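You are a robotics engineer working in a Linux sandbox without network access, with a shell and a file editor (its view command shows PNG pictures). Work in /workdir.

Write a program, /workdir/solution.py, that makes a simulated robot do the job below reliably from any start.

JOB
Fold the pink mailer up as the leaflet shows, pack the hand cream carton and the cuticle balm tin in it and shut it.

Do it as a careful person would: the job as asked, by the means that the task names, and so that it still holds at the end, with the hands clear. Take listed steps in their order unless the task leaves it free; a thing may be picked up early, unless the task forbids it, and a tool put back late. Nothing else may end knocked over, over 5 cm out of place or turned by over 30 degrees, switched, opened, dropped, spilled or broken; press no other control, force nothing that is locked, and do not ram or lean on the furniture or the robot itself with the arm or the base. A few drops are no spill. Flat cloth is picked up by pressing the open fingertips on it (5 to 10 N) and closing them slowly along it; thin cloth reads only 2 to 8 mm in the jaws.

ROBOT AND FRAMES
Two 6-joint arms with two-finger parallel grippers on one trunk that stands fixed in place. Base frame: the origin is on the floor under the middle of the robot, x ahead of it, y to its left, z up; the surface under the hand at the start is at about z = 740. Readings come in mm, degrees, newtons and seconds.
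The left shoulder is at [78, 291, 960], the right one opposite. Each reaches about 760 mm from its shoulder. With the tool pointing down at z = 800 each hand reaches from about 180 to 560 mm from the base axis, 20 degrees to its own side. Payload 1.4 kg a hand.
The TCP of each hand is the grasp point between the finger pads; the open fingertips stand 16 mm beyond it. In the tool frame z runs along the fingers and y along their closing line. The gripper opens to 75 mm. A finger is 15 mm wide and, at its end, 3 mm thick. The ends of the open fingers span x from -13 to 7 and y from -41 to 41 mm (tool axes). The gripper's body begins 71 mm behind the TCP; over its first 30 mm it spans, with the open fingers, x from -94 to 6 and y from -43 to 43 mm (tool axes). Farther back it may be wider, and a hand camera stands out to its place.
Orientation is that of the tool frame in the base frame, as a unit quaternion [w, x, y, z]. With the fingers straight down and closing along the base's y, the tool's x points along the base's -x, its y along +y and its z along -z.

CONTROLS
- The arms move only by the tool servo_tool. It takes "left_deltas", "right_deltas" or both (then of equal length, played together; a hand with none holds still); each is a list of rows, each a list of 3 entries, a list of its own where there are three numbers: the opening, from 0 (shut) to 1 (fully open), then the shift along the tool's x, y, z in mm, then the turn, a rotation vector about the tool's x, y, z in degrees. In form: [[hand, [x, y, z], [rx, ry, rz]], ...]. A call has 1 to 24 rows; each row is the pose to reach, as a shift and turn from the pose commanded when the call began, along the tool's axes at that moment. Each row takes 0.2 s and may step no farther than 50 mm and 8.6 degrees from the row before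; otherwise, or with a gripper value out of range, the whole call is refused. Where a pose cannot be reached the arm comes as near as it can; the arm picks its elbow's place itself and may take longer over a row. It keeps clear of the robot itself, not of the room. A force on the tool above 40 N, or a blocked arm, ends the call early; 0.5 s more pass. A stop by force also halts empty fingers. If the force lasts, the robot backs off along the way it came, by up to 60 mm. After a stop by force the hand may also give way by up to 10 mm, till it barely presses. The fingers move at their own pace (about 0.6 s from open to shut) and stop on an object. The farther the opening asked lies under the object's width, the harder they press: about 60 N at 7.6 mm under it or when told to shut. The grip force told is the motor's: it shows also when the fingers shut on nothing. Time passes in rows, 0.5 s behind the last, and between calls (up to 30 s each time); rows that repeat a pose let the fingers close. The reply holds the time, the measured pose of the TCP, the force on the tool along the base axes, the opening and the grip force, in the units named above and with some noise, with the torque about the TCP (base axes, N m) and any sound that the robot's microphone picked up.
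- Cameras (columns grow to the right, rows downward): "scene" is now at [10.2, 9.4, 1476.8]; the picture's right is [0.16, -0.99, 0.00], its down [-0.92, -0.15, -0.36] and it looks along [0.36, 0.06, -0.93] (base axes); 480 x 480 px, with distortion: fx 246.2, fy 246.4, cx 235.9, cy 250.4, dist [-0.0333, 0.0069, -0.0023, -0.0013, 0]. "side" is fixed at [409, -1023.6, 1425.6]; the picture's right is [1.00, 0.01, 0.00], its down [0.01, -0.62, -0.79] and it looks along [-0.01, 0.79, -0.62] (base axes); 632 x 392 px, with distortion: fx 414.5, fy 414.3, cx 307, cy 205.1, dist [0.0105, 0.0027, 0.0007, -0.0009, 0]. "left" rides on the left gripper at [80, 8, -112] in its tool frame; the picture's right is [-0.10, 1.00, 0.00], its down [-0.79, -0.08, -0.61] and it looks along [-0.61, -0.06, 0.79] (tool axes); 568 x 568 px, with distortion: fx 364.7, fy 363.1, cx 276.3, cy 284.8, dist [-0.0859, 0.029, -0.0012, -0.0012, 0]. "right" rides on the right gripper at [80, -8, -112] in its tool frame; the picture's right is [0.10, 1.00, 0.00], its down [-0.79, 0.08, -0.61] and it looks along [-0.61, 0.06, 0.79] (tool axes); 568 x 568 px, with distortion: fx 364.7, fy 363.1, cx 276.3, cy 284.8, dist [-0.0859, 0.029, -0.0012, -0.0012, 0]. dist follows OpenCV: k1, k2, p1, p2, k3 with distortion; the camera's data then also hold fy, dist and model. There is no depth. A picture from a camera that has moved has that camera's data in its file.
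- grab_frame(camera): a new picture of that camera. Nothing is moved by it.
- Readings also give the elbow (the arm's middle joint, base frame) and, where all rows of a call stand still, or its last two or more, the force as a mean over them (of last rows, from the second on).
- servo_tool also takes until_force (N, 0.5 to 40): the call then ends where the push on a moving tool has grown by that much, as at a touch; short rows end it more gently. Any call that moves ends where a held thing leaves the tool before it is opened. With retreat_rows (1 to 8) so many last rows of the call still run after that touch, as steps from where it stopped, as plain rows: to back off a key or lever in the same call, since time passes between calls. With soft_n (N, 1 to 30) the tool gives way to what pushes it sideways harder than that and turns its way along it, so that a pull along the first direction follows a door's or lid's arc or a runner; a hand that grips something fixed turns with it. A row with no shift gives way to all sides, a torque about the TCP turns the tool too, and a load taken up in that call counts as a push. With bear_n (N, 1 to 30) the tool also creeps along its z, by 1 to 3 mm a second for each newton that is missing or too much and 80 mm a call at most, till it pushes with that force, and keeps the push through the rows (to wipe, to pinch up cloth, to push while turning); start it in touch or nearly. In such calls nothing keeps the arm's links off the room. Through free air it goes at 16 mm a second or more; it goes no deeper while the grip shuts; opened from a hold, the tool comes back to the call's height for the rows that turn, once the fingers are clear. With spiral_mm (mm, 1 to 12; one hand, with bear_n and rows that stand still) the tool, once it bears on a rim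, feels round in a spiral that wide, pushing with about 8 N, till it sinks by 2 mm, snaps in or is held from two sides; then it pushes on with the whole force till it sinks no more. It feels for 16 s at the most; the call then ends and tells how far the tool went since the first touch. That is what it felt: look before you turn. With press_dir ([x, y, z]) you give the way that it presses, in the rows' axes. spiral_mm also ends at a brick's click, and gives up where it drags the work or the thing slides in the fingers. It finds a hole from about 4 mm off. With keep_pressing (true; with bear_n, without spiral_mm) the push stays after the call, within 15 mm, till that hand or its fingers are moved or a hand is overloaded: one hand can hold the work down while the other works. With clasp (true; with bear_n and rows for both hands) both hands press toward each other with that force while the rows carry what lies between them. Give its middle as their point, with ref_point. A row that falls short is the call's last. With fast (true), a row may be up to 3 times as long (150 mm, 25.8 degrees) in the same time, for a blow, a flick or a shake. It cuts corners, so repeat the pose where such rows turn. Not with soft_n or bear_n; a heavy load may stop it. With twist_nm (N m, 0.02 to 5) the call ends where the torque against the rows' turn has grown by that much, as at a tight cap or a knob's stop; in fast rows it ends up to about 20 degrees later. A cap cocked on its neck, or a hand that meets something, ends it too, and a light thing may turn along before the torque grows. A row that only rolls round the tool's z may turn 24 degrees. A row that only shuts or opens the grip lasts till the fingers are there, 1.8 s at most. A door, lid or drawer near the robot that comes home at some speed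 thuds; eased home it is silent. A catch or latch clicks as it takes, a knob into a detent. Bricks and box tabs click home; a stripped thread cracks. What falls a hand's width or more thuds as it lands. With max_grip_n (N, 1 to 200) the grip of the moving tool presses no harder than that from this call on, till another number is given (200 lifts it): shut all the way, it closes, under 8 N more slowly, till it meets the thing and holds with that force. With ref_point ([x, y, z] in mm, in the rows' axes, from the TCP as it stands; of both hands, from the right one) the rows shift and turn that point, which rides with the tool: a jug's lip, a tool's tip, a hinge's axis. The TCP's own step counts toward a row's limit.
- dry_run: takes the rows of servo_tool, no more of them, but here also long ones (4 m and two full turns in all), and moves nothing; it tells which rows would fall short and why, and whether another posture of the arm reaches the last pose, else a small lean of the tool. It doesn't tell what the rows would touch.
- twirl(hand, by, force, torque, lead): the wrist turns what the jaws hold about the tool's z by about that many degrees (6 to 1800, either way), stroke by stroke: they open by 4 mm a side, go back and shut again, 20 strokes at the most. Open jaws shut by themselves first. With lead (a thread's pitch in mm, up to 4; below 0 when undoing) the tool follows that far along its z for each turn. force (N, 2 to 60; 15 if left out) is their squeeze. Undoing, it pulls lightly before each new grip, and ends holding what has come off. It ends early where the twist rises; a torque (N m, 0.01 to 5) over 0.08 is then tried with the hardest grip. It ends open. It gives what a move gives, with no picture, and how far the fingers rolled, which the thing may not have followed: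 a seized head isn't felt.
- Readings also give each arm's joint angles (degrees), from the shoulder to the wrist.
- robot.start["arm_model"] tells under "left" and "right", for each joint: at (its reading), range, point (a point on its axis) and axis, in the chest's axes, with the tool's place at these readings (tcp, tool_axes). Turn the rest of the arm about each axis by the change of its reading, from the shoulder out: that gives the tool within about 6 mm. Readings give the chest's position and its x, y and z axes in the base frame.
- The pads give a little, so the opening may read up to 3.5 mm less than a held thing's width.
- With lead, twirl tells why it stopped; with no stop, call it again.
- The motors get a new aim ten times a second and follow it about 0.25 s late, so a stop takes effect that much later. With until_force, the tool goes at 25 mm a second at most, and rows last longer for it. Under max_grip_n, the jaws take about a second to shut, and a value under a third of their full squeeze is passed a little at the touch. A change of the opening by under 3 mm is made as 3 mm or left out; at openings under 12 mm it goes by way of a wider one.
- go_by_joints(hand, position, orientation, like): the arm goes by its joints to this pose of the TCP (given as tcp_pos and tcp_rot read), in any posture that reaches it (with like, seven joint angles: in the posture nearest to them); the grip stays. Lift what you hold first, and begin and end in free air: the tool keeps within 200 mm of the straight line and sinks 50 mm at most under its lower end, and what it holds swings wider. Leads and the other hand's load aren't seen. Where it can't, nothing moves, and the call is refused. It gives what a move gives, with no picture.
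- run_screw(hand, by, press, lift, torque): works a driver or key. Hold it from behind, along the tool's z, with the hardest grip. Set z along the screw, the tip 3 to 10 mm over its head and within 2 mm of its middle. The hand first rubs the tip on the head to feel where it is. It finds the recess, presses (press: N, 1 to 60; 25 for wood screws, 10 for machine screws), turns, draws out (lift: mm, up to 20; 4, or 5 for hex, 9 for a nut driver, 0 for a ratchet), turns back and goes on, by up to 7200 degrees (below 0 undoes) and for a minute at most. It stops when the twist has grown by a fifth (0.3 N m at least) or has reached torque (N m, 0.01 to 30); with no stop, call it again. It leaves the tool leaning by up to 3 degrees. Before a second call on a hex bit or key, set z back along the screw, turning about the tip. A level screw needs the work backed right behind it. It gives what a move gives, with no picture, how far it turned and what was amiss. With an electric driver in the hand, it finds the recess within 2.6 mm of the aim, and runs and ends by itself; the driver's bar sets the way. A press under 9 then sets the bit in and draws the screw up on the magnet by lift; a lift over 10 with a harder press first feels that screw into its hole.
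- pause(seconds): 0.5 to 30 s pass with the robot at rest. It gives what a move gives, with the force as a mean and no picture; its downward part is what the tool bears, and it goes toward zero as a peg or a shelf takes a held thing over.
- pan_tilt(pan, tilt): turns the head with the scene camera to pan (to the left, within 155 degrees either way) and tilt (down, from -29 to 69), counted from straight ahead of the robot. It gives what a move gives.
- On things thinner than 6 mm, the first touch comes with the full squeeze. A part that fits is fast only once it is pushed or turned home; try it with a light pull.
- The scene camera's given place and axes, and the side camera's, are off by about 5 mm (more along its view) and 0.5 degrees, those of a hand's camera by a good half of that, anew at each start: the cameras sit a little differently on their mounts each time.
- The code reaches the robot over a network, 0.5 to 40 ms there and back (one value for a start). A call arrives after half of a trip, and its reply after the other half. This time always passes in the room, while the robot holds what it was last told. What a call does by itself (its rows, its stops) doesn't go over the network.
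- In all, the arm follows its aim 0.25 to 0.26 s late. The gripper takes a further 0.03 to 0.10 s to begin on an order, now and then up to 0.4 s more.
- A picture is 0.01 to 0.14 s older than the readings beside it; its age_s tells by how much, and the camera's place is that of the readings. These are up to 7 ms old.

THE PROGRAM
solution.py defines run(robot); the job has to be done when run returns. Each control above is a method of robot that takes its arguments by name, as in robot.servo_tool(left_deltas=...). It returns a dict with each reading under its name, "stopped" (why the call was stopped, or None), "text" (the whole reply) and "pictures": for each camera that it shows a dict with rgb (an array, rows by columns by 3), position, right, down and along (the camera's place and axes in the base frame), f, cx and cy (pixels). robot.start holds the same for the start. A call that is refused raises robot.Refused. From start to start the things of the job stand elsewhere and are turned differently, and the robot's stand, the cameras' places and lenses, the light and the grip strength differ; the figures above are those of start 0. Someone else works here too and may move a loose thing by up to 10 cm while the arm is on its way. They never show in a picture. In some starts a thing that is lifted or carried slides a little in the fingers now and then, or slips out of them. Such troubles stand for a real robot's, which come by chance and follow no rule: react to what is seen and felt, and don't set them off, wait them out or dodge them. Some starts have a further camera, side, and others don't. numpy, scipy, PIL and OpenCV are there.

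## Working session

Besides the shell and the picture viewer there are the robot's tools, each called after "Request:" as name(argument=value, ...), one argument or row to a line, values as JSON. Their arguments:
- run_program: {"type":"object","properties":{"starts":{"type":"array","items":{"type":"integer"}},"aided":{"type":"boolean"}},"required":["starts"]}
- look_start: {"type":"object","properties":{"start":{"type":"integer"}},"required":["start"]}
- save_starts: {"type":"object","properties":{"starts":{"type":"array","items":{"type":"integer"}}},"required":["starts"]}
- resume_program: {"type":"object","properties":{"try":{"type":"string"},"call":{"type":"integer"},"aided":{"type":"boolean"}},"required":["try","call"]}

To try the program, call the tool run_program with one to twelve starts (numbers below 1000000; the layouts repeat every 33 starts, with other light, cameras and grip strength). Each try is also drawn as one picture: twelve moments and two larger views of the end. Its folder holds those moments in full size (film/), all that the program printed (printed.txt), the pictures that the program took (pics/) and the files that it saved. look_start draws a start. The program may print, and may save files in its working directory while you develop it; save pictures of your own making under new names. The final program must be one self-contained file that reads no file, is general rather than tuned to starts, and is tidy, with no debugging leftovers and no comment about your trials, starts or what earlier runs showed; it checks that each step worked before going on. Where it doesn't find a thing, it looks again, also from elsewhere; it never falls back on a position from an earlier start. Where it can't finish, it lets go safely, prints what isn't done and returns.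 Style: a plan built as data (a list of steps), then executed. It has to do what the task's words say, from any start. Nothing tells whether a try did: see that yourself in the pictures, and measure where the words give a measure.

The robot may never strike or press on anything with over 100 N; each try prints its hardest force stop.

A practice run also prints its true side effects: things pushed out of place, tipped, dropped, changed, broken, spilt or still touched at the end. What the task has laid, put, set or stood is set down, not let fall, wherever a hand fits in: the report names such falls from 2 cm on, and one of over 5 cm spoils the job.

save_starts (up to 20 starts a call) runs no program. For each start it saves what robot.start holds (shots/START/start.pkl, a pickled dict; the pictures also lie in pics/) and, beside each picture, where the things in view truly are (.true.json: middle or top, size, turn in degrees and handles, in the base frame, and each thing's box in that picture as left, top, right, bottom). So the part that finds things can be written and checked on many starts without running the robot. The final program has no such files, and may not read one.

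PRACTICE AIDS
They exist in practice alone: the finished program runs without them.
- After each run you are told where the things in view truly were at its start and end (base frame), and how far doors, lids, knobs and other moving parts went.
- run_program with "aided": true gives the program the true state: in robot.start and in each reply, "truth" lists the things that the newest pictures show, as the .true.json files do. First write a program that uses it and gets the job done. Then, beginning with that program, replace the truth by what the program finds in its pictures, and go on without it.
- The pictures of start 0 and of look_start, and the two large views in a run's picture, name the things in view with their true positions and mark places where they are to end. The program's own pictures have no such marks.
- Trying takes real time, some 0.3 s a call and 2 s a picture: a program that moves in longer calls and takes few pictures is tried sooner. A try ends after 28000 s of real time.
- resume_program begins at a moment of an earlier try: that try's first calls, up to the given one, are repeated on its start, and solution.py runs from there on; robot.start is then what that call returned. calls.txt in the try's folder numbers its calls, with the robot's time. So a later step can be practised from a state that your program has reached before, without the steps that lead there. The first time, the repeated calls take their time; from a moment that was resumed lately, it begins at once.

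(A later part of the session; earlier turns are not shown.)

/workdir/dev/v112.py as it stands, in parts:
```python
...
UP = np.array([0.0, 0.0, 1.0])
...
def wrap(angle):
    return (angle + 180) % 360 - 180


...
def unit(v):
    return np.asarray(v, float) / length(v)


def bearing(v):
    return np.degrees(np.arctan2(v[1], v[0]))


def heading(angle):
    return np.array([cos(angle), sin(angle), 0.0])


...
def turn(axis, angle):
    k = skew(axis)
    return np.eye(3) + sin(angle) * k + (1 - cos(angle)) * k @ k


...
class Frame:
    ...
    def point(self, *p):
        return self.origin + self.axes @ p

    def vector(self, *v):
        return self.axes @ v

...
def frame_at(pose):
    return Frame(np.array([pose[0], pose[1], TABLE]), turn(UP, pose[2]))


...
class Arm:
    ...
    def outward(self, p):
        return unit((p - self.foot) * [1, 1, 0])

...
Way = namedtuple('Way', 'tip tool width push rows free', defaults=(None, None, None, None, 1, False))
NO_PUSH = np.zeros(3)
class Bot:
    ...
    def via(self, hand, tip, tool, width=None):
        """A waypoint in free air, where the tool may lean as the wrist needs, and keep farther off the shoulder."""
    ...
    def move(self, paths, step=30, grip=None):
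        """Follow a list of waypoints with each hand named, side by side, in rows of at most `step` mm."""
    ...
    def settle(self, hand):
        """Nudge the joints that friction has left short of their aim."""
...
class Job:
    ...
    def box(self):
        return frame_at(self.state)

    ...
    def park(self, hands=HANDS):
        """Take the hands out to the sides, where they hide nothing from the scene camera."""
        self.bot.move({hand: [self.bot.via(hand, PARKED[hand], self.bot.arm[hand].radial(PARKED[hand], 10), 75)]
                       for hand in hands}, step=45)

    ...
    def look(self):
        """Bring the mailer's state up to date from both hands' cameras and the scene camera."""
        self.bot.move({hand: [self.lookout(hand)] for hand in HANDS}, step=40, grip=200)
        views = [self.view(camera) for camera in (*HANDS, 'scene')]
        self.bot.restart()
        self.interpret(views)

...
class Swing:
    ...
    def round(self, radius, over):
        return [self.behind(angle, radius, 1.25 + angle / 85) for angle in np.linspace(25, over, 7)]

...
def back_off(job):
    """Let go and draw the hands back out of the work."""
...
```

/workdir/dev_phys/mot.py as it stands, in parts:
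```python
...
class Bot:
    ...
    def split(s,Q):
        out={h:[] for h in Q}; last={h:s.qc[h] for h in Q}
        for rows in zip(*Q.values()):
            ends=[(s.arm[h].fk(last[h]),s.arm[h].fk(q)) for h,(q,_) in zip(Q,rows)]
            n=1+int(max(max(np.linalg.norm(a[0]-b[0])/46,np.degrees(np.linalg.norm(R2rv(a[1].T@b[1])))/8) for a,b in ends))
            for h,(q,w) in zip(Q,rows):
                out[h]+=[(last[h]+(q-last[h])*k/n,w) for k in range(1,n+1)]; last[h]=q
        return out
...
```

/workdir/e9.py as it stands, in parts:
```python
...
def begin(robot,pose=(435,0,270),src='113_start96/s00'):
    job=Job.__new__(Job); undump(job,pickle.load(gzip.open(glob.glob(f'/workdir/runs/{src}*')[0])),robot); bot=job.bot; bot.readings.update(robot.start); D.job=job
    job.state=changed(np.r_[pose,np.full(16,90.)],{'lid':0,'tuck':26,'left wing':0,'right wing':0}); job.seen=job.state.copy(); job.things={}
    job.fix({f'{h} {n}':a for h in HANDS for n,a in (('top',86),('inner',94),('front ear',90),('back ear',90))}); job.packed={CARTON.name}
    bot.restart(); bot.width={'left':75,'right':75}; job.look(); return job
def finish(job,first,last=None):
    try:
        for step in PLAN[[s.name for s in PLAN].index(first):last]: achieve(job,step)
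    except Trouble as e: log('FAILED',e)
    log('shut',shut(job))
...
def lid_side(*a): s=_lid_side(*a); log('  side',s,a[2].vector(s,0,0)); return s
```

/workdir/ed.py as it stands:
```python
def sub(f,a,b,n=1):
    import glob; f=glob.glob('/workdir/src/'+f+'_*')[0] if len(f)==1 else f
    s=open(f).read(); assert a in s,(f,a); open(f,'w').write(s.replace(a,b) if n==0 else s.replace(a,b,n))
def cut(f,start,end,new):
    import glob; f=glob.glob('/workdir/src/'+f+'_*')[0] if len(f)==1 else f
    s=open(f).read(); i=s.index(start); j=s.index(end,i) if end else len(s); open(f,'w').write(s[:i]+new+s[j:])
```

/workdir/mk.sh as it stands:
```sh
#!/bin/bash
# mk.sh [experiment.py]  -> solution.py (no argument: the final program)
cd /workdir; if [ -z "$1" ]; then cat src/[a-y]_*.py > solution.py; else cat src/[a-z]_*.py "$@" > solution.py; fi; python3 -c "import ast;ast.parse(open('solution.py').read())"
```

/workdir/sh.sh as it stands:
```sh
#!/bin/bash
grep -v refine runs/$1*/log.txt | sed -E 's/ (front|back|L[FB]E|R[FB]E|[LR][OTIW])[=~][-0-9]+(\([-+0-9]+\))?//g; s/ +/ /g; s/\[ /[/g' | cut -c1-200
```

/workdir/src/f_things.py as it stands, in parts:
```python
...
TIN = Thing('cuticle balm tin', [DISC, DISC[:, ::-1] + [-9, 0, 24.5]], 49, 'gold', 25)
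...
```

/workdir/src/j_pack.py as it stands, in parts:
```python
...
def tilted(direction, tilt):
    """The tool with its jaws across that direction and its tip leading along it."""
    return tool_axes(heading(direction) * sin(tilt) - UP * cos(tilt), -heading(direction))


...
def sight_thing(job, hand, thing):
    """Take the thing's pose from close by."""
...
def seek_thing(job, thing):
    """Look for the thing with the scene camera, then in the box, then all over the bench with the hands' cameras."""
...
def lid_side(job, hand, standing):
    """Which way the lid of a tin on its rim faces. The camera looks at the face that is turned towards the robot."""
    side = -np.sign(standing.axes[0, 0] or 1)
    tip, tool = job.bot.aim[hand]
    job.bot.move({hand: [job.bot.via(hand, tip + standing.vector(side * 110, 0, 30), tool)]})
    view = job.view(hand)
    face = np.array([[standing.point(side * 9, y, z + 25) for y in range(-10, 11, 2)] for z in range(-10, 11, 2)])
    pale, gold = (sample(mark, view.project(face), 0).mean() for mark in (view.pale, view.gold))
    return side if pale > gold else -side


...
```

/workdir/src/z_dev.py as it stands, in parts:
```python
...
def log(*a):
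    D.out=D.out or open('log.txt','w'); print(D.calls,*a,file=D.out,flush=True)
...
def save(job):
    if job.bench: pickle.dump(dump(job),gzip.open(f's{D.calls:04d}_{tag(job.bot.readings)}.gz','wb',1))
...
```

View /workdir/m1.png

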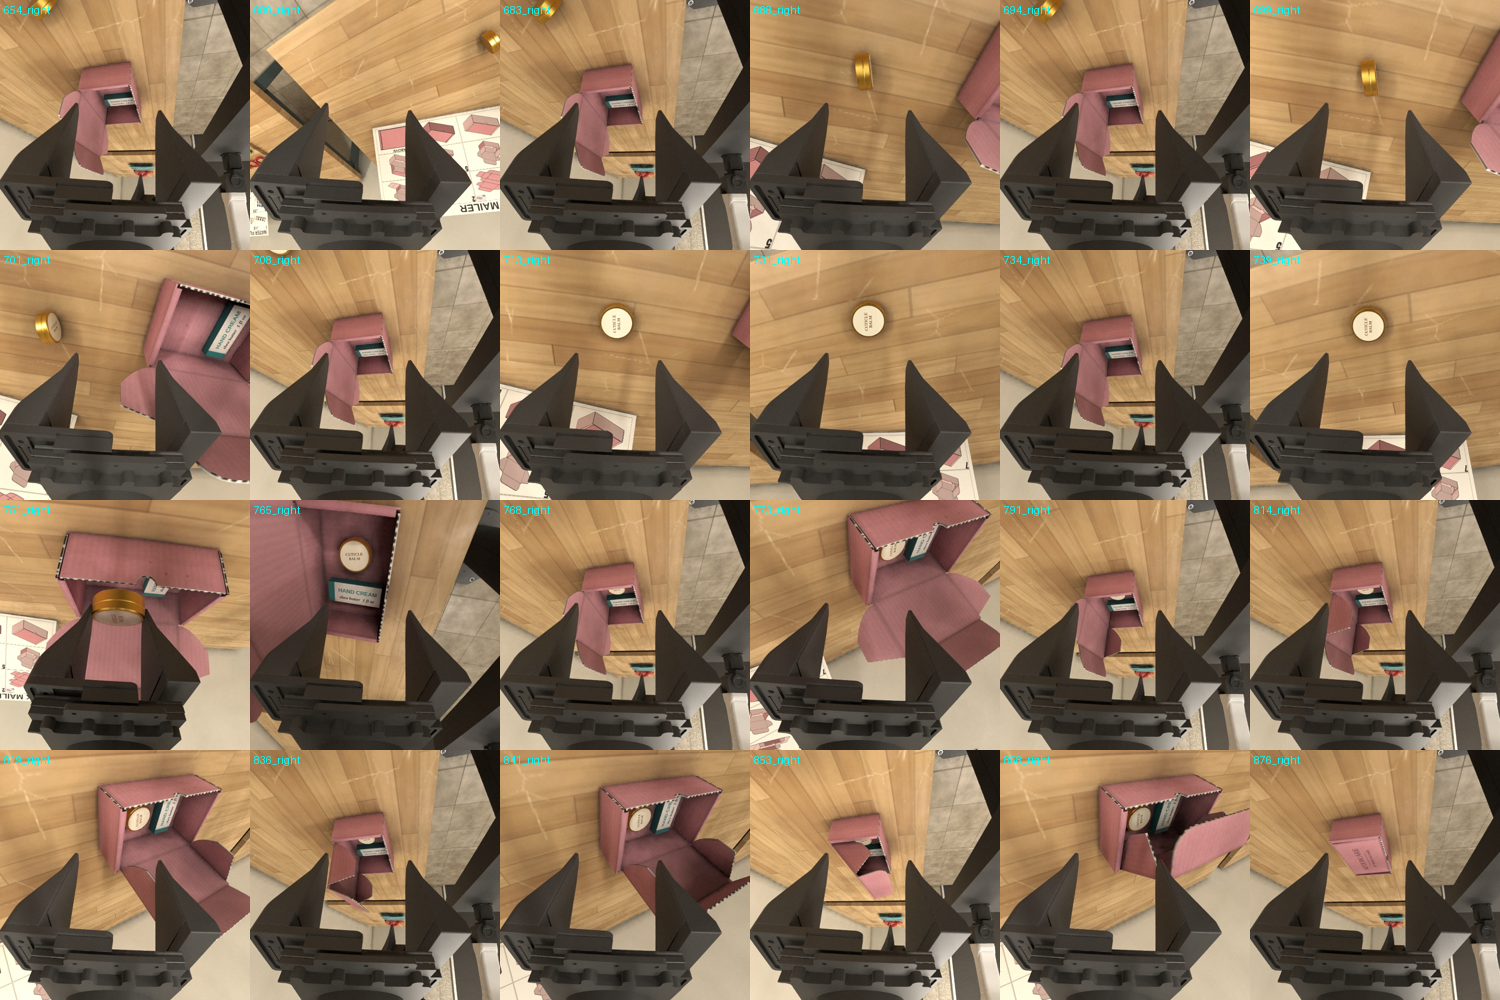

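```bash
cd /workdir && cat >> e9.py <<'E'
def restand(job,now,to,tilt=20):
    """now,to: x,y,bearing of the lid's normal"""
    bot=job.bot; h='right'; arm=bot.arm[h]; p,q=frame_at(now).origin+26*UP,frame_at(to).origin+26*UP
    d=min((now[2]+90,now[2]-90),key=lambda d:abs(wrap(d-bearing(arm.outward(p))))+abs(wrap(d+to[2]-now[2]-bearing(arm.outward(q)))))
    t0=tilted(d,tilt); t1=turn(UP,to[2]-now[2])@t0
    bot.move({h:[bot.via(h,p+110*UP,t0,50),Way(p+35*UP,t0)]}); bot.settle(h); bot.move({h:[Way(p,rows=3)]}); bot.settle(h); bot.move({h:[Way(width=0,rows=6)]},grip=15)
    hi=[Way(p+85*UP),Way(job.box.point(175,-50,115),t1,free=True),Way(np.r_[job.box.point(30,-50,0)[:2],p[2]+85]),Way(q+85*UP)] if abs(to[1])<90 else [Way(p+8*UP),Way(q+8*UP,t1,free=True)]
    bot.move({h:hi},step=20); bot.settle(h); bot.move({h:[Way(q+(3*UP if abs(to[1])<90 else 0),push=-1*UP,rows=5),Way(),Way(width=32,push=NO_PUSH,rows=5),Way(q+90*UP)]},step=20); bot.move({h:[Way(width=75)]},grip=200)
def test(job,lid):
    job.look(); job.things={}; job.park(); seek_thing(job,TIN); job.look()
    for _ in range(2):
        try: st=frame_at(sight_thing(job,'right',TIN)); break
        except Trouble as e: log(e)
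    s=lid_side(job,'right',st); b=bearing(st.vector(s,0,0)); log('LID',round(b),'expected',lid); job.look(); return np.r_[st.origin[:2],b]
E
cat > x.py <<'E'
def run(robot):
    job=begin(robot); now=np.r_[478,-258,106]
    for to in ((430,-330,150),(380,-280,190),(400,-380,240),(440,-240,280),(470,-330,330),(420,-260,370)):
        to=np.array(to,float); now[2]=to[2]+wrap(now[2]-to[2])
        try: restand(job,now,to); now=test(job,wrap(to[2]))
        except Trouble as e: log('TROUBLE',e); back_off(job); job.look()
    finish(job,'pack the cuticle balm tin',-6)
E
./mk.sh e9.py x.py
```

```text
(no output)
```

Request:
resume_program(
  try="112_start96",
  call=593,
  aided=true,
)

```text
start 96: the program ran to its end; ended at 1529 s after 387 calls; force stops 0; side effects: none; picture: runs/115_start96/film.png
truly, at the start (base frame, mm): pink mailer middle [485.0, -23.0, 741.0], turned 136.0 degrees; hand cream carton middle [438.0, 234.0, 750.0], turned 102.0 degrees; pink mailer inside top [483.0, -26.0, 743.0], turned 136.0 degrees; cuticle balm tin middle [371.0, -339.0, 749.0], turned -117.0 degrees; pink mailer lid middle [364.0, -149.0, 741.0], turned to -0.0 degrees (shut 90.0, open 0.0); pink mailer tuck flap middle [307.0, -208.0, 741.0], turned to -0.0 degrees (shut 90.0, open 0.0); pink mailer right lid wing middle [288.0, -76.0, 741.0], turned to 0.0 degrees (shut 90.0, open 0.0); pink mailer back wall middle [424.0, -87.0, 741.0], turned to -0.0 degrees (shut 90.0, open 0.0); pink mailer right back ear middle [342.0, -6.0, 741.0], turned to 0.0 degrees (shut 90.0, open 0.0); pink mailer left lid wing middle [439.0, -222.0, 741.0], turned to 0.0 degrees (shut 90.0, open 0.0); pink mailer left back ear middle [508.0, -165.0, 741.0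], turned to 0.0 degrees (shut 90.0, open 0.0); pink mailer right outer wall middle [395.0, 64.0, 741.0], turned to -0.0 degrees (shut 90.0, open 0.0); pink mailer right wall top middle [370.0, 88.0, 741.0], turned to 0.0 degrees (shut 90.0, open 0.0); pink mailer right inner wall middle [346.0, 112.0, 741.0], turned to 0.0 degrees (shut 90.0, open 0.0); pink mailer left outer wall middle [575.0, -110.0, 741.0], turned to -0.0 degrees (shut 90.0, open 0.0); pink mailer left wall top middle [600.0, -134.0, 741.0], turned to 0.0 degrees (shut 90.0, open 0.0)
truly, at the end (base frame, mm): pink mailer middle [426.0, 14.0, 741.0], turned -88.0 degrees; hand cream carton middle [421.0, 48.0, 753.0], turned -178.0 degrees; pink mailer inside top [430.0, 14.0, 743.0], turned -88.0 degrees; cuticle balm tin middle [427.0, -13.0, 752.0], turned 16.0 degrees; pink mailer left lid wing middle [480.0, 121.0, 860.0], turned to 0.2 degrees (shut 90.0, open 0.0); pink mailer right lid wing middle [487.0, -89.0, 860.0], turned to 0.3 degrees (shut 90.0, open 0.0); pink mailer left wall top middle [424.0, 104.0, 805.0], turned to 80.3 degrees (shut 90.0, open 0.0); pink mailer right wall top middle [429.0, -76.0, 804.0], turned to 91.8 degrees (shut 90.0, open 0.0); pink mailer left outer wall middle [423.0, 108.0, 773.0], turned to 89.6 degrees (shut 90.0, open 0.0); pink mailer left inner wall middle [424.0, 100.0, 775.0], turned to 99.0 degrees (shut 90.0, open 0.0); pink mailer right outer wall middle [429.0, -79.0, 773.0], turned to 89.6 degrees (shut 90.0, open 0.0); pink mailer right inner wall middle [429.0, -72.0, 773.0], turned to 87.6 degrees (shut 90.0, open 0.0); pink mailer left back ear middle [455.0, 105.0, 772.0], turned to 89.5 degrees (shut 90.0, open 0.0); pink mailer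 right back ear middle [461.0, -75.0, 772.0], turned to 89.5 degrees (shut 90.0, open 0.0); pink mailer tuck flap middle [473.0, 16.0, 940.0], turned to 23.2 degrees (shut 90.0, open 0.0); pink mailer lid middle [484.0, 16.0, 859.0], turned to 0.6 degrees (shut 90.0, open 0.0)
truly, parts that move: pink mailer lid turns from 90 (shut) to 0 (open) degrees: -0 at the start, -0.7 to 0.6 on the way, 0.6 at the end; pink mailer tuck flap turns from 90 (shut) to 0 (open) degrees: -0 at the start, -0 to 23.2 on the way, 23.2 at the end; pink mailer right lid wing turns from 90 (shut) to 0 (open) degrees: 0 at the start, 0 to 0.3 on the way, 0.3 at the end; pink mailer back wall turns from 90 (shut) to 0 (open) degrees: -0 at the start, -0 to 89.3 on the way, 89.3 at the end; pink mailer right back ear turns from 90 (shut) to 0 (open) degrees: 0 at the start, 0 to 89.5 on the way, 89.5 at the end; pink mailer left lid wing turns from 90 (shut) to 0 (open) degrees: 0 at the start, 0 to 0.2 on the way, 0.2 at the end; pink mailer left back ear turns from 90 (shut) to 0 (open) degrees: 0 at the start, 0 to 89.5 on the way, 89.5 at the end; pink mailer right outer wall turns from 90 (shut) to 0 (open) degrees: -0 at the start, -0 to 89.6 on the way, 89.6 at the end
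```

```bash
cd /workdir; ./sh.sh 115 | grep -v " look \|-207 -657" | sed 's/array//; s/thing lm tin//' | head -90
```

```text
100  [441 -333 40 0] 0.48 (([430.3, -326.9, -120.8]), 764.0)
108  [429 -328 146 1] 0.72 (([430.3, -326.9, -120.8]), 764.0)
108 the cuticle balm tin lies otherwise than it was seen
110  [431 -327 145 1] 0.73 (([430.3, -326.9, -120.8]), 764.0)
112 side 1.0 [-0.8 0.6 0. ]
112 LID 145 expected 150.0
143  [389 -283 40 0] 0.39 (([377.2, -280.1, -79.8]), 764.0)
146  [351.9 -88.8 270.1 0. ] -0.00 (([377.2, -280.1, -79.8]), 764.0)
151  [376 -294 11 1] 0.19 (([377.2, -280.1, -79.8]), 764.0)
164  [378 -282 0 1] 0.30 (([377.2, -280.1, -79.8]), 764.0)
171  [377 -280 8 1] 0.70 (([377.2, -280.1, -79.8]), 764.0)
179  [378 -280 15 1] 0.74 (([377.2, -280.1, -79.8]), 764.0)
181 side -1.0 [-1. -0.3 0. ]
181 LID -165 expected -170.0
212  [395 -377 56 1] 0.60 (([395.4, -380. , -29.8]), 765.0)
220  [396 -380 64 1] 0.70 (([395.4, -380. , -29.8]), 765.0)
222 side -1.0 [-0.4 -0.9 0. ]
222 LID -116 expected -120.0
252  [441 -246 70 0] 0.61 (([433.1, -241.9, 10.2]), 764.0)
260  [432 -242 102 1] 0.71 (([433.1, -241.9, 10.2]), 764.0)
260 the cuticle balm tin lies otherwise than it was seen
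262  [433 -242 99 1] 0.70 (([433.1, -241.9, 10.2]), 764.0)
264 side -1.0 [0.2 -1. 0. ]
264 LID -81 expected -80.0
294  [476 -332 0 0] 0.79 (([467.3, -328.8, 60.2]), 764.0)
302  [467 -329 148 1] 0.81 (([467.3, -328.8, 60.2]), 764.0)
302 the cuticle balm tin lies otherwise than it was seen
304  [469 -328 147 1] 0.81 (([467.3, -328.8, 60.2]), 764.0)
306 side -1.0 [0.8 -0.5 0. ]
306 LID -33 expected -30.0
338  [417 -258 21 1] 0.72 (([418.1, -260. , 100.2]), 764.0)
346  [418 -261 191 1] 0.82 (([418.1, -260. , 100.2]), 764.0)
348 side -1.0 [1. 0.2 0. ]
348 LID 11 expected 10.0
354 STEP put the cuticle balm tin aside t=1374
356  [417 -261 190 1] 0.81 (([418.1, -260. , 100.2]), 764.0)
358 side -1.0 [1. 0.2 0. ]
362  [379 -258 33 1] 0.44 (([387.1, -266. , 21.2]), 749.0)
365  [348.7 -69.8 272.3 0. ] -0.00 (([387.1, -266. , 21.2]), 749.0)
377  [386 -258 0 0] 0.32 (([387.1, -266. , 21.2]), 749.0)
383  [386 -269 0 0] 0.33 (([387.1, -266. , 21.2]), 749.0)
388  [385 -271 0 0] 0.31 (([387.1, -266. , 21.2]), 749.0)
390  [387 -266 0 0] 0.83 (([387.1, -266. , 21.2]), 749.0)
396 STEP put the cuticle balm tin aside t=1454
398  [388 -267 0 0] 0.87 (([387.1, -266. , 21.2]), 749.0)
420  [372. -397. -17.4 0. ] 0.88 (([371.5, -397.1, -2.8]), 749.0)
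426 STEP pack the cuticle balm tin t=1489
428  [372. -398. -17.4 0. ] 0.87 (([371.5, -397.1, -2.8]), 749.0)
451  [430.7 -9.6 271.8 0. ] 0.71 (([432.4, -12.9, 16.2]), 752.0)
457 shut False
```

```bash
cd /workdir && ./sh.sh 115 | grep " look \|!!" | cut -c1-60; ls runs/115_start96/pics | grep png | awk -F_ '$1>915 && $1<990' | tr '\n' ' '; python - <<'E'
from PIL import Image, ImageDraw
import glob
fs=[f for f in sorted(glob.glob('runs/115_start96/pics/*.png'),key=lambda f:int(f.split('/')[-1].split('_')[0])) if 'left' not in f and 'side' not in f]
fs=fs[-24:-6]
W=280
im=Image.new('RGB',(W*6,W*3))
for i,f in enumerate(fs):
    p=Image.open(f).convert('RGB'); p=(p.crop((180,110,380,310)) if 'scene' in f else p).resize((W,W)); ImageDraw.Draw(p).text((4,4),f.split('/')[-1],fill=(0,255,255)); im.paste(p,((i%6)*W,(i//6)*W))
im.save('m1.png')
E
```

```text
78 look 0.7s [435.4 -4.9 270.2] err[-0.2 1. -0.1] tuck=23
97 look 0.7s [435.4 -4.9 270.2] err[-0.3 0.5 -0.2] tuck=23
106 look 0.7s [435.4 -4.9 270.2] err[-0.1 0.5 -0.1] tuck=23
118 look 0.7s [435.4 -4.9 270.2] err[0.5 0.7 -0. ] tuck=23
140 look 0.7s [435.4 -4.9 270.2] err[-0.1 0.2 -0.2] tuck=23
177 look 0.7s [435.4 -4.9 270.2] err[-0.1 0. -0.2] tuck=23
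187 look 0.7s [435.4 -4.9 270.2] err[-0. 0.6 -0.1] tuck=23
209 look 0.7s [435.4 -4.9 270.2] err[-0. 0.7 -0.1] tuck=23
218 look 0.7s [435.4 -4.9 270.2] err[-0.3 0.9 -0.1] tuck=23
228 look 0.7s [435.4 -4.9 270.2] err[-0.1 0.2 -0.1] tuck=23
249 look 0.7s [435.4 -4.9 270.2] err[-0. 0.5 -0.1] tuck=23
258 look 0.8s [435.4 -4.9 270.2] err[0. 0.5 -0.1] tuck=23
270 look 0.7s [431.4 14.1 272.2] err[0.5 -0.2 -0.2] tuck=23
291 look 0.7s [431.4 14.1 272.2] err[0.2 0.3 -0.2] tuck=23
300 look 0.8s [431.4 14.1 272.2] err[0.3 0.4 -0.2] tuck=23
312 look 0.7s [431.4 14.1 272.2] err[-0.1 0.2 -0.2] tuck=23
335 look 0.8s [431.4 14.1 272.2] err[0.1 -0. -0.3] tuck=23
344 look 0.7s [431.4 14.1 272.2] err[0.4 0.2 -0.2] tuck=23
354 look 0.7s [431.4 14.1 272.2] err[0. -0.2 -0.2] tuck=23
396 look 0.7s [431.4 14.1 272.2] err[0.5 -0.2 -0.2] tuck=23
426 look 0.8s [431.4 14.1 272.2] err[0.3 0.7 -0.2] tuck=23
457 look 0.7s [431.4 14.1 272.2] err[0.1 0.2 -0.2] tuck=23
919_scene.png 921_left.png 922_right.png 923_scene.png 927_right.png 929_right.png 931_left.png 932_right.png 933_scene.png 937_right.png 939_right.png 943_scene.png 946_left.png 949_left.png 951_left.png 954_left.png 956_left.png 958_left.png 961_left.png 964_right.png 966_right.png 969_right.png 971_right.png 973_left.png 974_right.png 975_scene.png 979_right.png 
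```

View /workdir/m1.png

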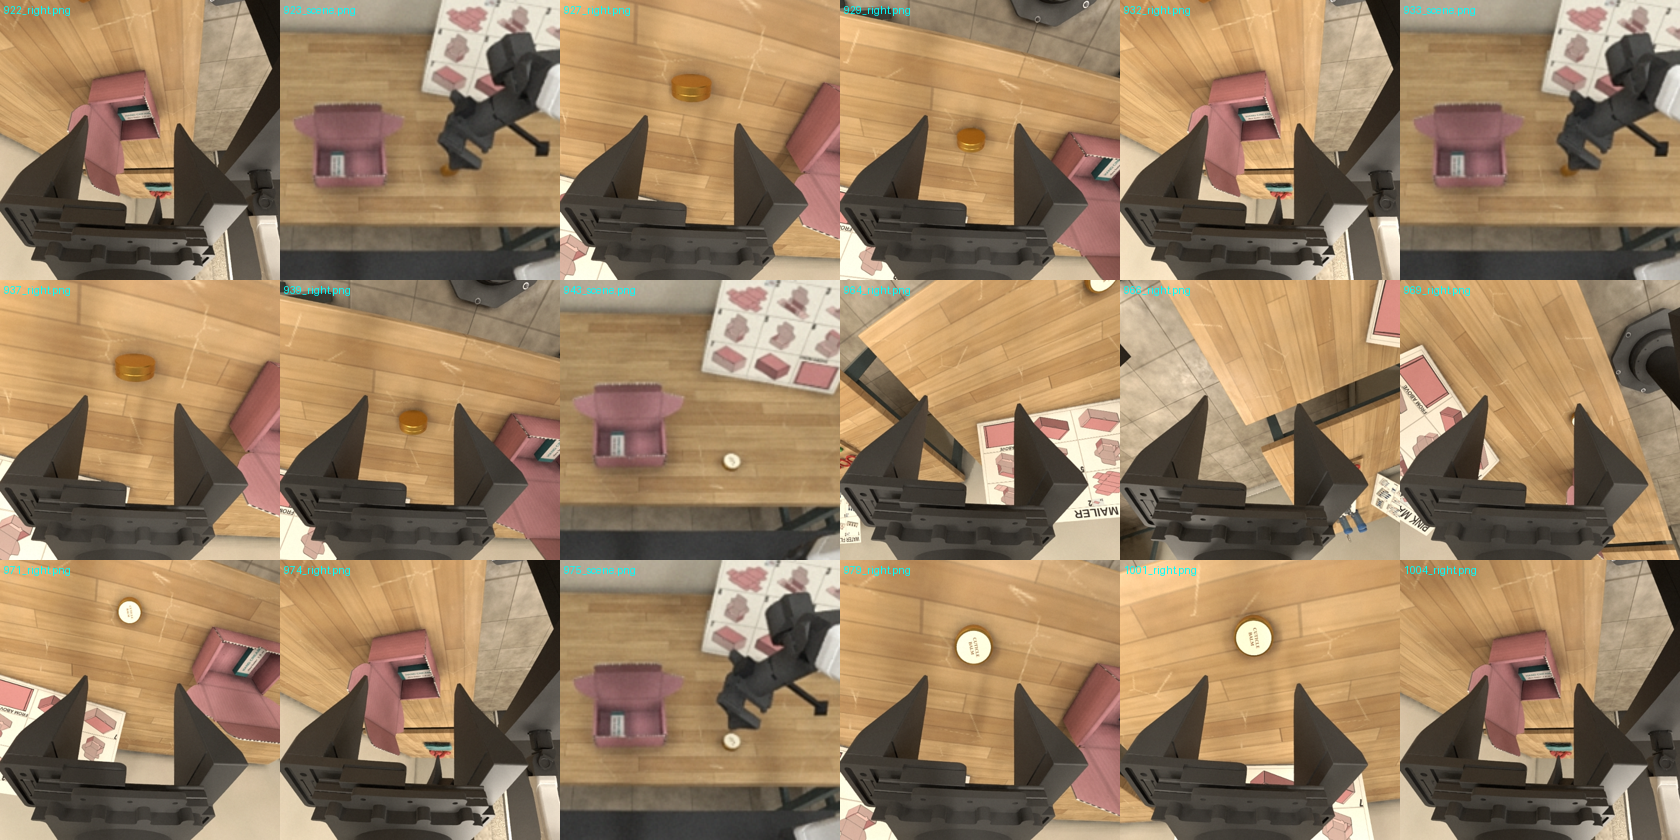

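```bash
cd /workdir && python - <<'E'
exec(open('ed.py').read())
sub('j','''    """Which way the lid of a tin on its rim faces. The camera looks at the face that is turned towards the robot."""
    side = -np.sign(standing.axes[0, 0] or 1)
''','''    """Which way the lid of a tin on its rim faces, as seen from the robot's side and away from the mailer."""
    side = np.sign(standing.axes[:, 0] @ (.6 * unit(standing.origin - job.box.origin) - heading(0))) or 1
''')
E
cat > x.py <<'E'
def run(robot):
    job=begin(robot); restand(job,np.r_[478,-258,106],np.r_[437,-45,120]); job.look()
    finish(job,'pack the cuticle balm tin')
E
./mk.sh e9.py x.py
```

```text
(no output)
```

Request:
resume_program(
  try="112_start96",
  call=593,
  aided=true,
)

```text
start 96: the program ran to its end; ended at 1350 s after 210 calls; force stops 0; side effects: none; picture: runs/116_start96/film.png
truly, at the start (base frame, mm): pink mailer middle [485.0, -23.0, 741.0], turned 136.0 degrees; hand cream carton middle [438.0, 234.0, 750.0], turned 102.0 degrees; pink mailer inside top [483.0, -26.0, 743.0], turned 136.0 degrees; cuticle balm tin middle [371.0, -339.0, 749.0], turned -117.0 degrees; pink mailer lid middle [364.0, -149.0, 741.0], turned to -0.0 degrees (shut 90.0, open 0.0); pink mailer tuck flap middle [307.0, -208.0, 741.0], turned to -0.0 degrees (shut 90.0, open 0.0); pink mailer right lid wing middle [288.0, -76.0, 741.0], turned to 0.0 degrees (shut 90.0, open 0.0); pink mailer back wall middle [424.0, -87.0, 741.0], turned to -0.0 degrees (shut 90.0, open 0.0); pink mailer right back ear middle [342.0, -6.0, 741.0], turned to 0.0 degrees (shut 90.0, open 0.0); pink mailer left lid wing middle [439.0, -222.0, 741.0], turned to 0.0 degrees (shut 90.0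, open 0.0); pink mailer left back ear middle [508.0, -165.0, 741.0], turned to 0.0 degrees (shut 90.0, open 0.0); pink mailer right outer wall middle [395.0, 64.0, 741.0], turned to -0.0 degrees (shut 90.0, open 0.0); pink mailer right wall top middle [370.0, 88.0, 741.0], turned to 0.0 degrees (shut 90.0, open 0.0); pink mailer right inner wall middle [346.0, 112.0, 741.0], turned to 0.0 degrees (shut 90.0, open 0.0); pink mailer left outer wall middle [575.0, -110.0, 741.0], turned to -0.0 degrees (shut 90.0, open 0.0); pink mailer left wall top middle [600.0, -134.0, 741.0], turned to 0.0 degrees (shut 90.0, open 0.0)
truly, at the end (base frame, mm): pink mailer middle [353.0, -410.0, 741.0], turned -51.0 degrees; hand cream carton middle [315.0, -357.0, 753.0], turned -143.0 degrees; pink mailer inside top [356.0, -407.0, 743.0], turned -51.0 degrees; cuticle balm tin middle [360.0, -395.0, 768.0], turned -114.0 degrees; pink mailer tuck flap middle [381.0, -387.0, 938.0], turned to 27.5 degrees (shut 90.0, open 0.0); pink mailer lid middle [394.0, -377.0, 859.0], turned to 1.5 degrees (shut 90.0, open 0.0); pink mailer right wall top middle [409.0, -480.0, 805.0], turned to 90.4 degrees (shut 90.0, open 0.0); pink mailer right lid wing middle [460.0, -459.0, 860.0], turned to -1.2 degrees (shut 90.0, open 0.0); pink mailer front wall middle [308.0, -445.0, 773.0], turned to 89.6 degrees (shut 90.0, open 0.0); pink mailer right inner wall middle [407.0, -477.0, 773.0], turned to 89.0 degrees (shut 90.0, open 0.0); pink mailer right outer wall middle [411.0, -483.0, 773.0], turned to 89.6 degrees (shut 90.0, open 0.0); pink mailer left wall top middle [296.0, -340.0, 805.0], turned to 78.7 degrees (shut 90.0, open 0.0); pink mailer left lid wing middle [328.0, -295.0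, 860.0], turned to -0.9 degrees (shut 90.0, open 0.0); pink mailer left outer wall middle [294.0, -337.0, 773.0], turned to 89.7 degrees (shut 90.0, open 0.0); pink mailer back wall middle [396.0, -375.0, 773.0], turned to 91.2 degrees (shut 90.0, open 0.0)
truly, parts that move: pink mailer lid turns from 90 (shut) to 0 (open) degrees: -0 at the start, -3 to 14.2 on the way, 1.5 at the end; pink mailer tuck flap turns from 90 (shut) to 0 (open) degrees: -0 at the start, -0 to 48.3 on the way, 27.5 at the end; pink mailer right lid wing turns from 90 (shut) to 0 (open) degrees: 0 at the start, -1.7 to 2.2 on the way, -1.2 at the end; pink mailer back wall turns from 90 (shut) to 0 (open) degrees: -0 at the start, -0 to 91.2 on the way, 91.2 at the end; pink mailer right back ear turns from 90 (shut) to 0 (open) degrees: 0 at the start, 0 to 89.5 on the way, 89.5 at the end; pink mailer left lid wing turns from 90 (shut) to 0 (open) degrees: 0 at the start, -1 to 5.2 on the way, -0.9 at the end; pink mailer left back ear turns from 90 (shut) to 0 (open) degrees: 0 at the start, 0 to 89.5 on the way, 89.5 at the end; pink mailer right outer wall turns from 90 (shut) to 0 (open) degrees: -0 at the start, -0 to 89.6 on the way, 89.6 at the end
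put the cuticle balm tin aside: the mailer is not where it was seen
pack the cuticle balm tin: the cuticle balm tin is not where it was seen
put the cuticle balm tin aside: the mailer is not where it was seen
pack the cuticle balm tin: the cuticle balm tin is not where it was seen
put the cuticle balm tin aside: the mailer is not where it was seen
put the cuticle balm tin aside: the mailer is not where it was seen
put the cuticle balm tin aside: the mailer is not where it was seen
put the cuticle balm tin aside: the mailer is not where it was seen
put the cuticle balm tin aside: the mailer is not where it was seen
put the cuticle balm tin aside: the mailer is not where it was seen
put the cuticle balm tin aside: the left hand cannot reach [ 319. -429.  875.]
after "put the cuticle balm tin aside": the right hand cannot reach [ 296. -619.  940.]
```

```bash
cd /workdir; ./sh.sh 116 | grep -v "\-207 -657" | sed 's/array//; s/thing lm tin//' | head -70; cat > x.py <<'E'
_ls=lid_side
def lid_side(*a): return -_ls(*a)
def run(robot):
    job=begin(robot); finish(job,'pack the cuticle balm tin',-6)
E
./mk.sh e9.py x.py
```

```text
78 look 0.7s [435.4 -4.9 270.2] err[-0.1 0.9 -0.1] tuck=23
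95 look 0.7s [460.4 -14.8 284.2] err[-0.7 -0.7 0.1] tuck=24
95 STEP put the cuticle balm tin aside t=1042
97  [494 -17 114 1] 0.25 (([491.4, -17.7, -147.8]), 767.0)
100 PRINT put the cuticle balm tin aside: the mailer is not where it was seen
109 look 0.7s [494.7 -110.7 284.2] err[0.4 1. 0.6] tuck=28
109 STEP put the cuticle balm tin aside t=1065
111  [525 -112 114 1] 0.31 (([522.7, -114.7, -146.8]), 768.0)
114  [541.1 -135.3 282.7 0. ] 0.77 (([531.8, -129.6, -148.8]), 768.0)
121 look 0.7s [502.8 -127.7 282.2] err[0.1 0.7 -0.3] tuck=28
121 STEP turn the box to face the robot t=1087
132 look 0.7s [429.4 -0.9 269.2] err[0.6 0.2 0.5] tuck=28
132 STEP pack the cuticle balm tin t=1105
134  [469.1 -10.3 301.7 1. ] 0.39 (([474.4, -6.8, -151.8]), 771.0)
134 PRINT pack the cuticle balm tin: the cuticle balm tin is not where it was seen
143 look 0.7s [450.4 -7.9 282.2] err[-0.3 -0.4 0.6] tuck=28
143 STEP put the cuticle balm tin aside t=1117
145  [477 -11 115 1] 0.27 (([477.4, -10.8, -147.8]), 768.0)
148 PRINT put the cuticle balm tin aside: the mailer is not where it was seen
157 look 0.7s [482.7 -108.8 284.2] err[0.1 0.8 0.1] tuck=28
157 STEP put the cuticle balm tin aside t=1139
159  [502 -110 112 1] 0.36 (([499.7, -111.7, -145.8]), 768.0)
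162  [519.2 -136.1 283. 0. ] 0.76 (([510.8, -131.7, -147.8]), 768.0)
169 look 0.7s [491.8 -128.7 280.2] err[-0.1 0.5 0.6] tuck=28
169 STEP turn the box to face the robot t=1161
180 look 0.7s [431.4 -0.9 270.2] err[0.1 -0. -0.2] tuck=28
180 STEP pack the cuticle balm tin t=1179
182  [477.2 -7.1 334. 1. ] 0.27 (([482.4, -0.8, -144.8]), 768.0)
182 PRINT pack the cuticle balm tin: the cuticle balm tin is not where it was seen
191 look 0.7s [453.4 -3.9 283.2] err[0.1 0.1 0.7] tuck=28
191 STEP put the cuticle balm tin aside t=1191
193  [486 -7 98 1] 0.29 (([481.4, -1.8, -144.8]), 767.0)
196 PRINT put the cuticle balm tin aside: the mailer is not where it was seen
205 look 0.8s [444.7 -107.9 288.2] err[-0.4 0.7 0.1] lid=2 tuck=28
205 STEP put the cuticle balm tin aside t=1213
207  [447 -124 121 1] 0.38 (([445.7, -124.9, -136.8]), 768.0)
210 PRINT put the cuticle balm tin aside: the mailer is not where it was seen
219 look 0.7s [442.9 -184.9 294.2] err[0.2 0.1 -0.1] tuck=28
219 STEP put the cuticle balm tin aside t=1236
221  [468 -186 40 0] 0.43 (([455.9, -183.8, -130.8]), 768.0)
224 PRINT put the cuticle balm tin aside: the mailer is not where it was seen
233 look 0.7s [445.1 -261.9 298.2] err[0.3 1. 0.3] tuck=28
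233 STEP put the cuticle balm tin aside t=1259
235  [453 -275 50 0] 0.43 (([443.1, -271.9, -124.8]), 768.0)
238 PRINT put the cuticle balm tin aside: the mailer is not where it was seen
247 look 0.7s [413.2 -306. 308.2] err[0.7 0.6 -0.5] tuck=28
247 STEP put the cuticle balm tin aside t=1282
249  [426 -307 40 0] 0.42 (([417.2, -303. , -114.8]), 768.0)
252 PRINT put the cuticle balm tin aside: the mailer is not where it was seen
261 look 0.7s [385.4 -357. 309.2] err[1.3 0.7 -0.2] tuck=28
261 STEP put the cuticle balm tin aside t=1305
263  [405 -346 40 0] 0.42 (([395.3, -338. , -113.8]), 768.0)
266 PRINT put the cuticle balm tin aside: the mailer is not where it was seen
275 look 0.7s [359.5 -410.1 309.2] err[0.4 1.1 -0.5] tuck=28
275 STEP put the cuticle balm tin aside t=1330
277  [375 -403 40 0] 0.36 (([366.5, -395.1, -113.8]), 768.0)
278 PRINT put the cuticle balm tin aside: the left hand cannot reach [319. -429. 875.]
278 PRINT after "put the cuticle balm tin aside": the right hand cannot reach [296. -619. 940.]
280 FAILED the right hand cannot reach [297. -616. 940.]
280 shut False
```

Request:
resume_program(
  try="112_start96",
  call=593,
  aided=true,
)

```text
start 96: the program ran to its end; ended at 1183 s after 124 calls; force stops 0; side effects: none; picture: runs/117_start96/film.png
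truly, at the start (base frame, mm): pink mailer middle [485.0, -23.0, 741.0], turned 136.0 degrees; hand cream carton middle [438.0, 234.0, 750.0], turned 102.0 degrees; pink mailer inside top [483.0, -26.0, 743.0], turned 136.0 degrees; cuticle balm tin middle [371.0, -339.0, 749.0], turned -117.0 degrees; pink mailer lid middle [364.0, -149.0, 741.0], turned to -0.0 degrees (shut 90.0, open 0.0); pink mailer tuck flap middle [307.0, -208.0, 741.0], turned to -0.0 degrees (shut 90.0, open 0.0); pink mailer right lid wing middle [288.0, -76.0, 741.0], turned to 0.0 degrees (shut 90.0, open 0.0); pink mailer back wall middle [424.0, -87.0, 741.0], turned to -0.0 degrees (shut 90.0, open 0.0); pink mailer right back ear middle [342.0, -6.0, 741.0], turned to 0.0 degrees (shut 90.0, open 0.0); pink mailer left lid wing middle [439.0, -222.0, 741.0], turned to 0.0 degrees (shut 90.0, open 0.0); pink mailer left back ear middle [508.0, -165.0, 741.0], turned to 0.0 degrees (shut 90.0, open 0.0); pink mailer right outer wall middle [395.0, 64.0, 741.0], turned to -0.0 degrees (shut 90.0, open 0.0); pink mailer right wall top middle [370.0, 88.0, 741.0], turned to 0.0 degrees (shut 90.0, open 0.0); pink mailer right inner wall middle [346.0, 112.0, 741.0], turned to 0.0 degrees (shut 90.0, open 0.0); pink mailer left outer wall middle [575.0, -110.0, 741.0], turned to -0.0 degrees (shut 90.0, open 0.0); pink mailer left wall top middle [600.0, -134.0, 741.0], turned to 0.0 degrees (shut 90.0, open 0.0)
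truly, at the end (base frame, mm): pink mailer middle [430.0, -5.0, 741.0], turned -90.0 degrees; hand cream carton middle [426.0, 29.0, 753.0], turned 180.0 degrees; pink mailer inside top [434.0, -5.0, 743.0], turned -90.0 degrees; cuticle balm tin middle [426.0, -33.0, 752.0], turned -146.0 degrees; pink mailer left lid wing middle [489.0, 100.0, 860.0], turned to 0.2 degrees (shut 90.0, open 0.0); pink mailer right lid wing middle [489.0, -110.0, 860.0], turned to 0.3 degrees (shut 90.0, open 0.0); pink mailer left wall top middle [430.0, 86.0, 805.0], turned to 80.3 degrees (shut 90.0, open 0.0); pink mailer right wall top middle [430.0, -95.0, 804.0], turned to 91.8 degrees (shut 90.0, open 0.0); pink mailer left outer wall middle [430.0, 89.0, 773.0], turned to 89.6 degrees (shut 90.0, open 0.0); pink mailer left inner wall middle [430.0, 82.0, 775.0], turned to 99.0 degrees (shut 90.0, open 0.0); pink mailer right outer wall middle [430.0, -98.0, 773.0], turned to 89.6 degrees (shut 90.0, open 0.0); pink mailer right inner wall middle [430.0, -91.0, 773.0], turned to 87.6 degrees (shut 90.0, open 0.0); pink mailer left back ear middle [462.0, 85.0, 772.0], turned to 89.5 degrees (shut 90.0, open 0.0); pink mailer right back ear middle [462.0, -95.0, 772.0], turned to 89.5 degrees (shut 90.0, open 0.0); pink mailer tuck flap middle [480.0, -5.0, 940.0], turned to 22.9 degrees (shut 90.0, open 0.0); pink mailer lid middle [489.0, -5.0, 859.0], turned to -0.7 degrees (shut 90.0, open 0.0)
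truly, parts that move: pink mailer lid turns from 90 (shut) to 0 (open) degrees: -0 at the start, -0.7 to -0 on the way, -0.7 at the end; pink mailer tuck flap turns from 90 (shut) to 0 (open) degrees: -0 at the start, -0 to 22.9 on the way, 22.9 at the end; pink mailer right lid wing turns from 90 (shut) to 0 (open) degrees: 0 at the start, 0 to 0.3 on the way, 0.3 at the end; pink mailer back wall turns from 90 (shut) to 0 (open) degrees: -0 at the start, -0 to 89.1 on the way, 89.1 at the end; pink mailer right back ear turns from 90 (shut) to 0 (open) degrees: 0 at the start, 0 to 89.5 on the way, 89.5 at the end; pink mailer left lid wing turns from 90 (shut) to 0 (open) degrees: 0 at the start, 0 to 0.2 on the way, 0.2 at the end; pink mailer left back ear turns from 90 (shut) to 0 (open) degrees: 0 at the start, 0 to 89.5 on the way, 89.5 at the end; pink mailer right outer wall turns from 90 (shut) to 0 (open) degrees: -0 at the start, -0 to 89.6 on the way, 89.6 at the end
put the cuticle balm tin aside: the cuticle balm tin lies otherwise than it was seen
```

```bash
cd /workdir; ./sh.sh 117 | grep -v "\-207 -657" | sed 's/array//; s/thing lm tin//' | head -70; ./mk.sh
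```

```text
78 look 0.7s [435.4 -4.9 270.2] err[-0.2 0.9 -0.1] tuck=23
78 STEP put the cuticle balm tin aside t=1016
80  [480 -261 92 1] 0.32 (([478.1, -257.8, -160.8]), 765.0)
83  [351.8 -88.4 270.1 0. ] -0.00 (([478.1, -257.8, -160.8]), 765.0)
101  [484 -249 0 0] 0.45 (([478.1, -257.8, -160.8]), 765.0)
107 look 0.8s [435.4 -4.9 270.2] err[-0.1 0.4 -0.1] tuck=23
107 STEP put the cuticle balm tin aside t=1073
109  [478 -258 105 1] 0.72 (([478.1, -257.8, -160.8]), 765.0)
109 PRINT put the cuticle balm tin aside: the cuticle balm tin lies otherwise than it was seen
118 look 0.8s [435.4 -4.9 270.2] err[-0. 0.7 -0.1] tuck=23
118 STEP put the cuticle balm tin aside t=1085
120  [478 -258 106 1] 0.74 (([478.1, -257.8, -160.8]), 765.0)
122 side 1.0 [-0.3 1. 0. ]
126  [479 -224 0 0] 0.82 (([479. , -225.8, -134.8]), 749.0)
132 look 0.8s [435.4 -4.9 270.2] err[-0. 0.8 -0.1] tuck=23
132 STEP put the cuticle balm tin aside t=1107
134  [478 -226 0 0] 0.92 (([479. , -225.8, -134.8]), 749.0)
153  [378. -400. -17.4 0. ] 0.94 (([377.5, -399.1, -162.8]), 749.0)
159 look 0.7s [435.4 -4.9 270.2] err[0. 1. -0.] tuck=23
159 STEP pack the cuticle balm tin t=1140
161  [379. -400. -17.4 0. ] 0.93 (([377.5, -399.1, -162.8]), 749.0)
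188  [430.2 -32.1 270. 0. ] 0.88 (([431.5, -32.9, -145.8]), 752.0)
194 look 0.7s [435.4 -4.9 270.2] err[-0.1 0.7 -0.1] tuck=23
194 shut False
```

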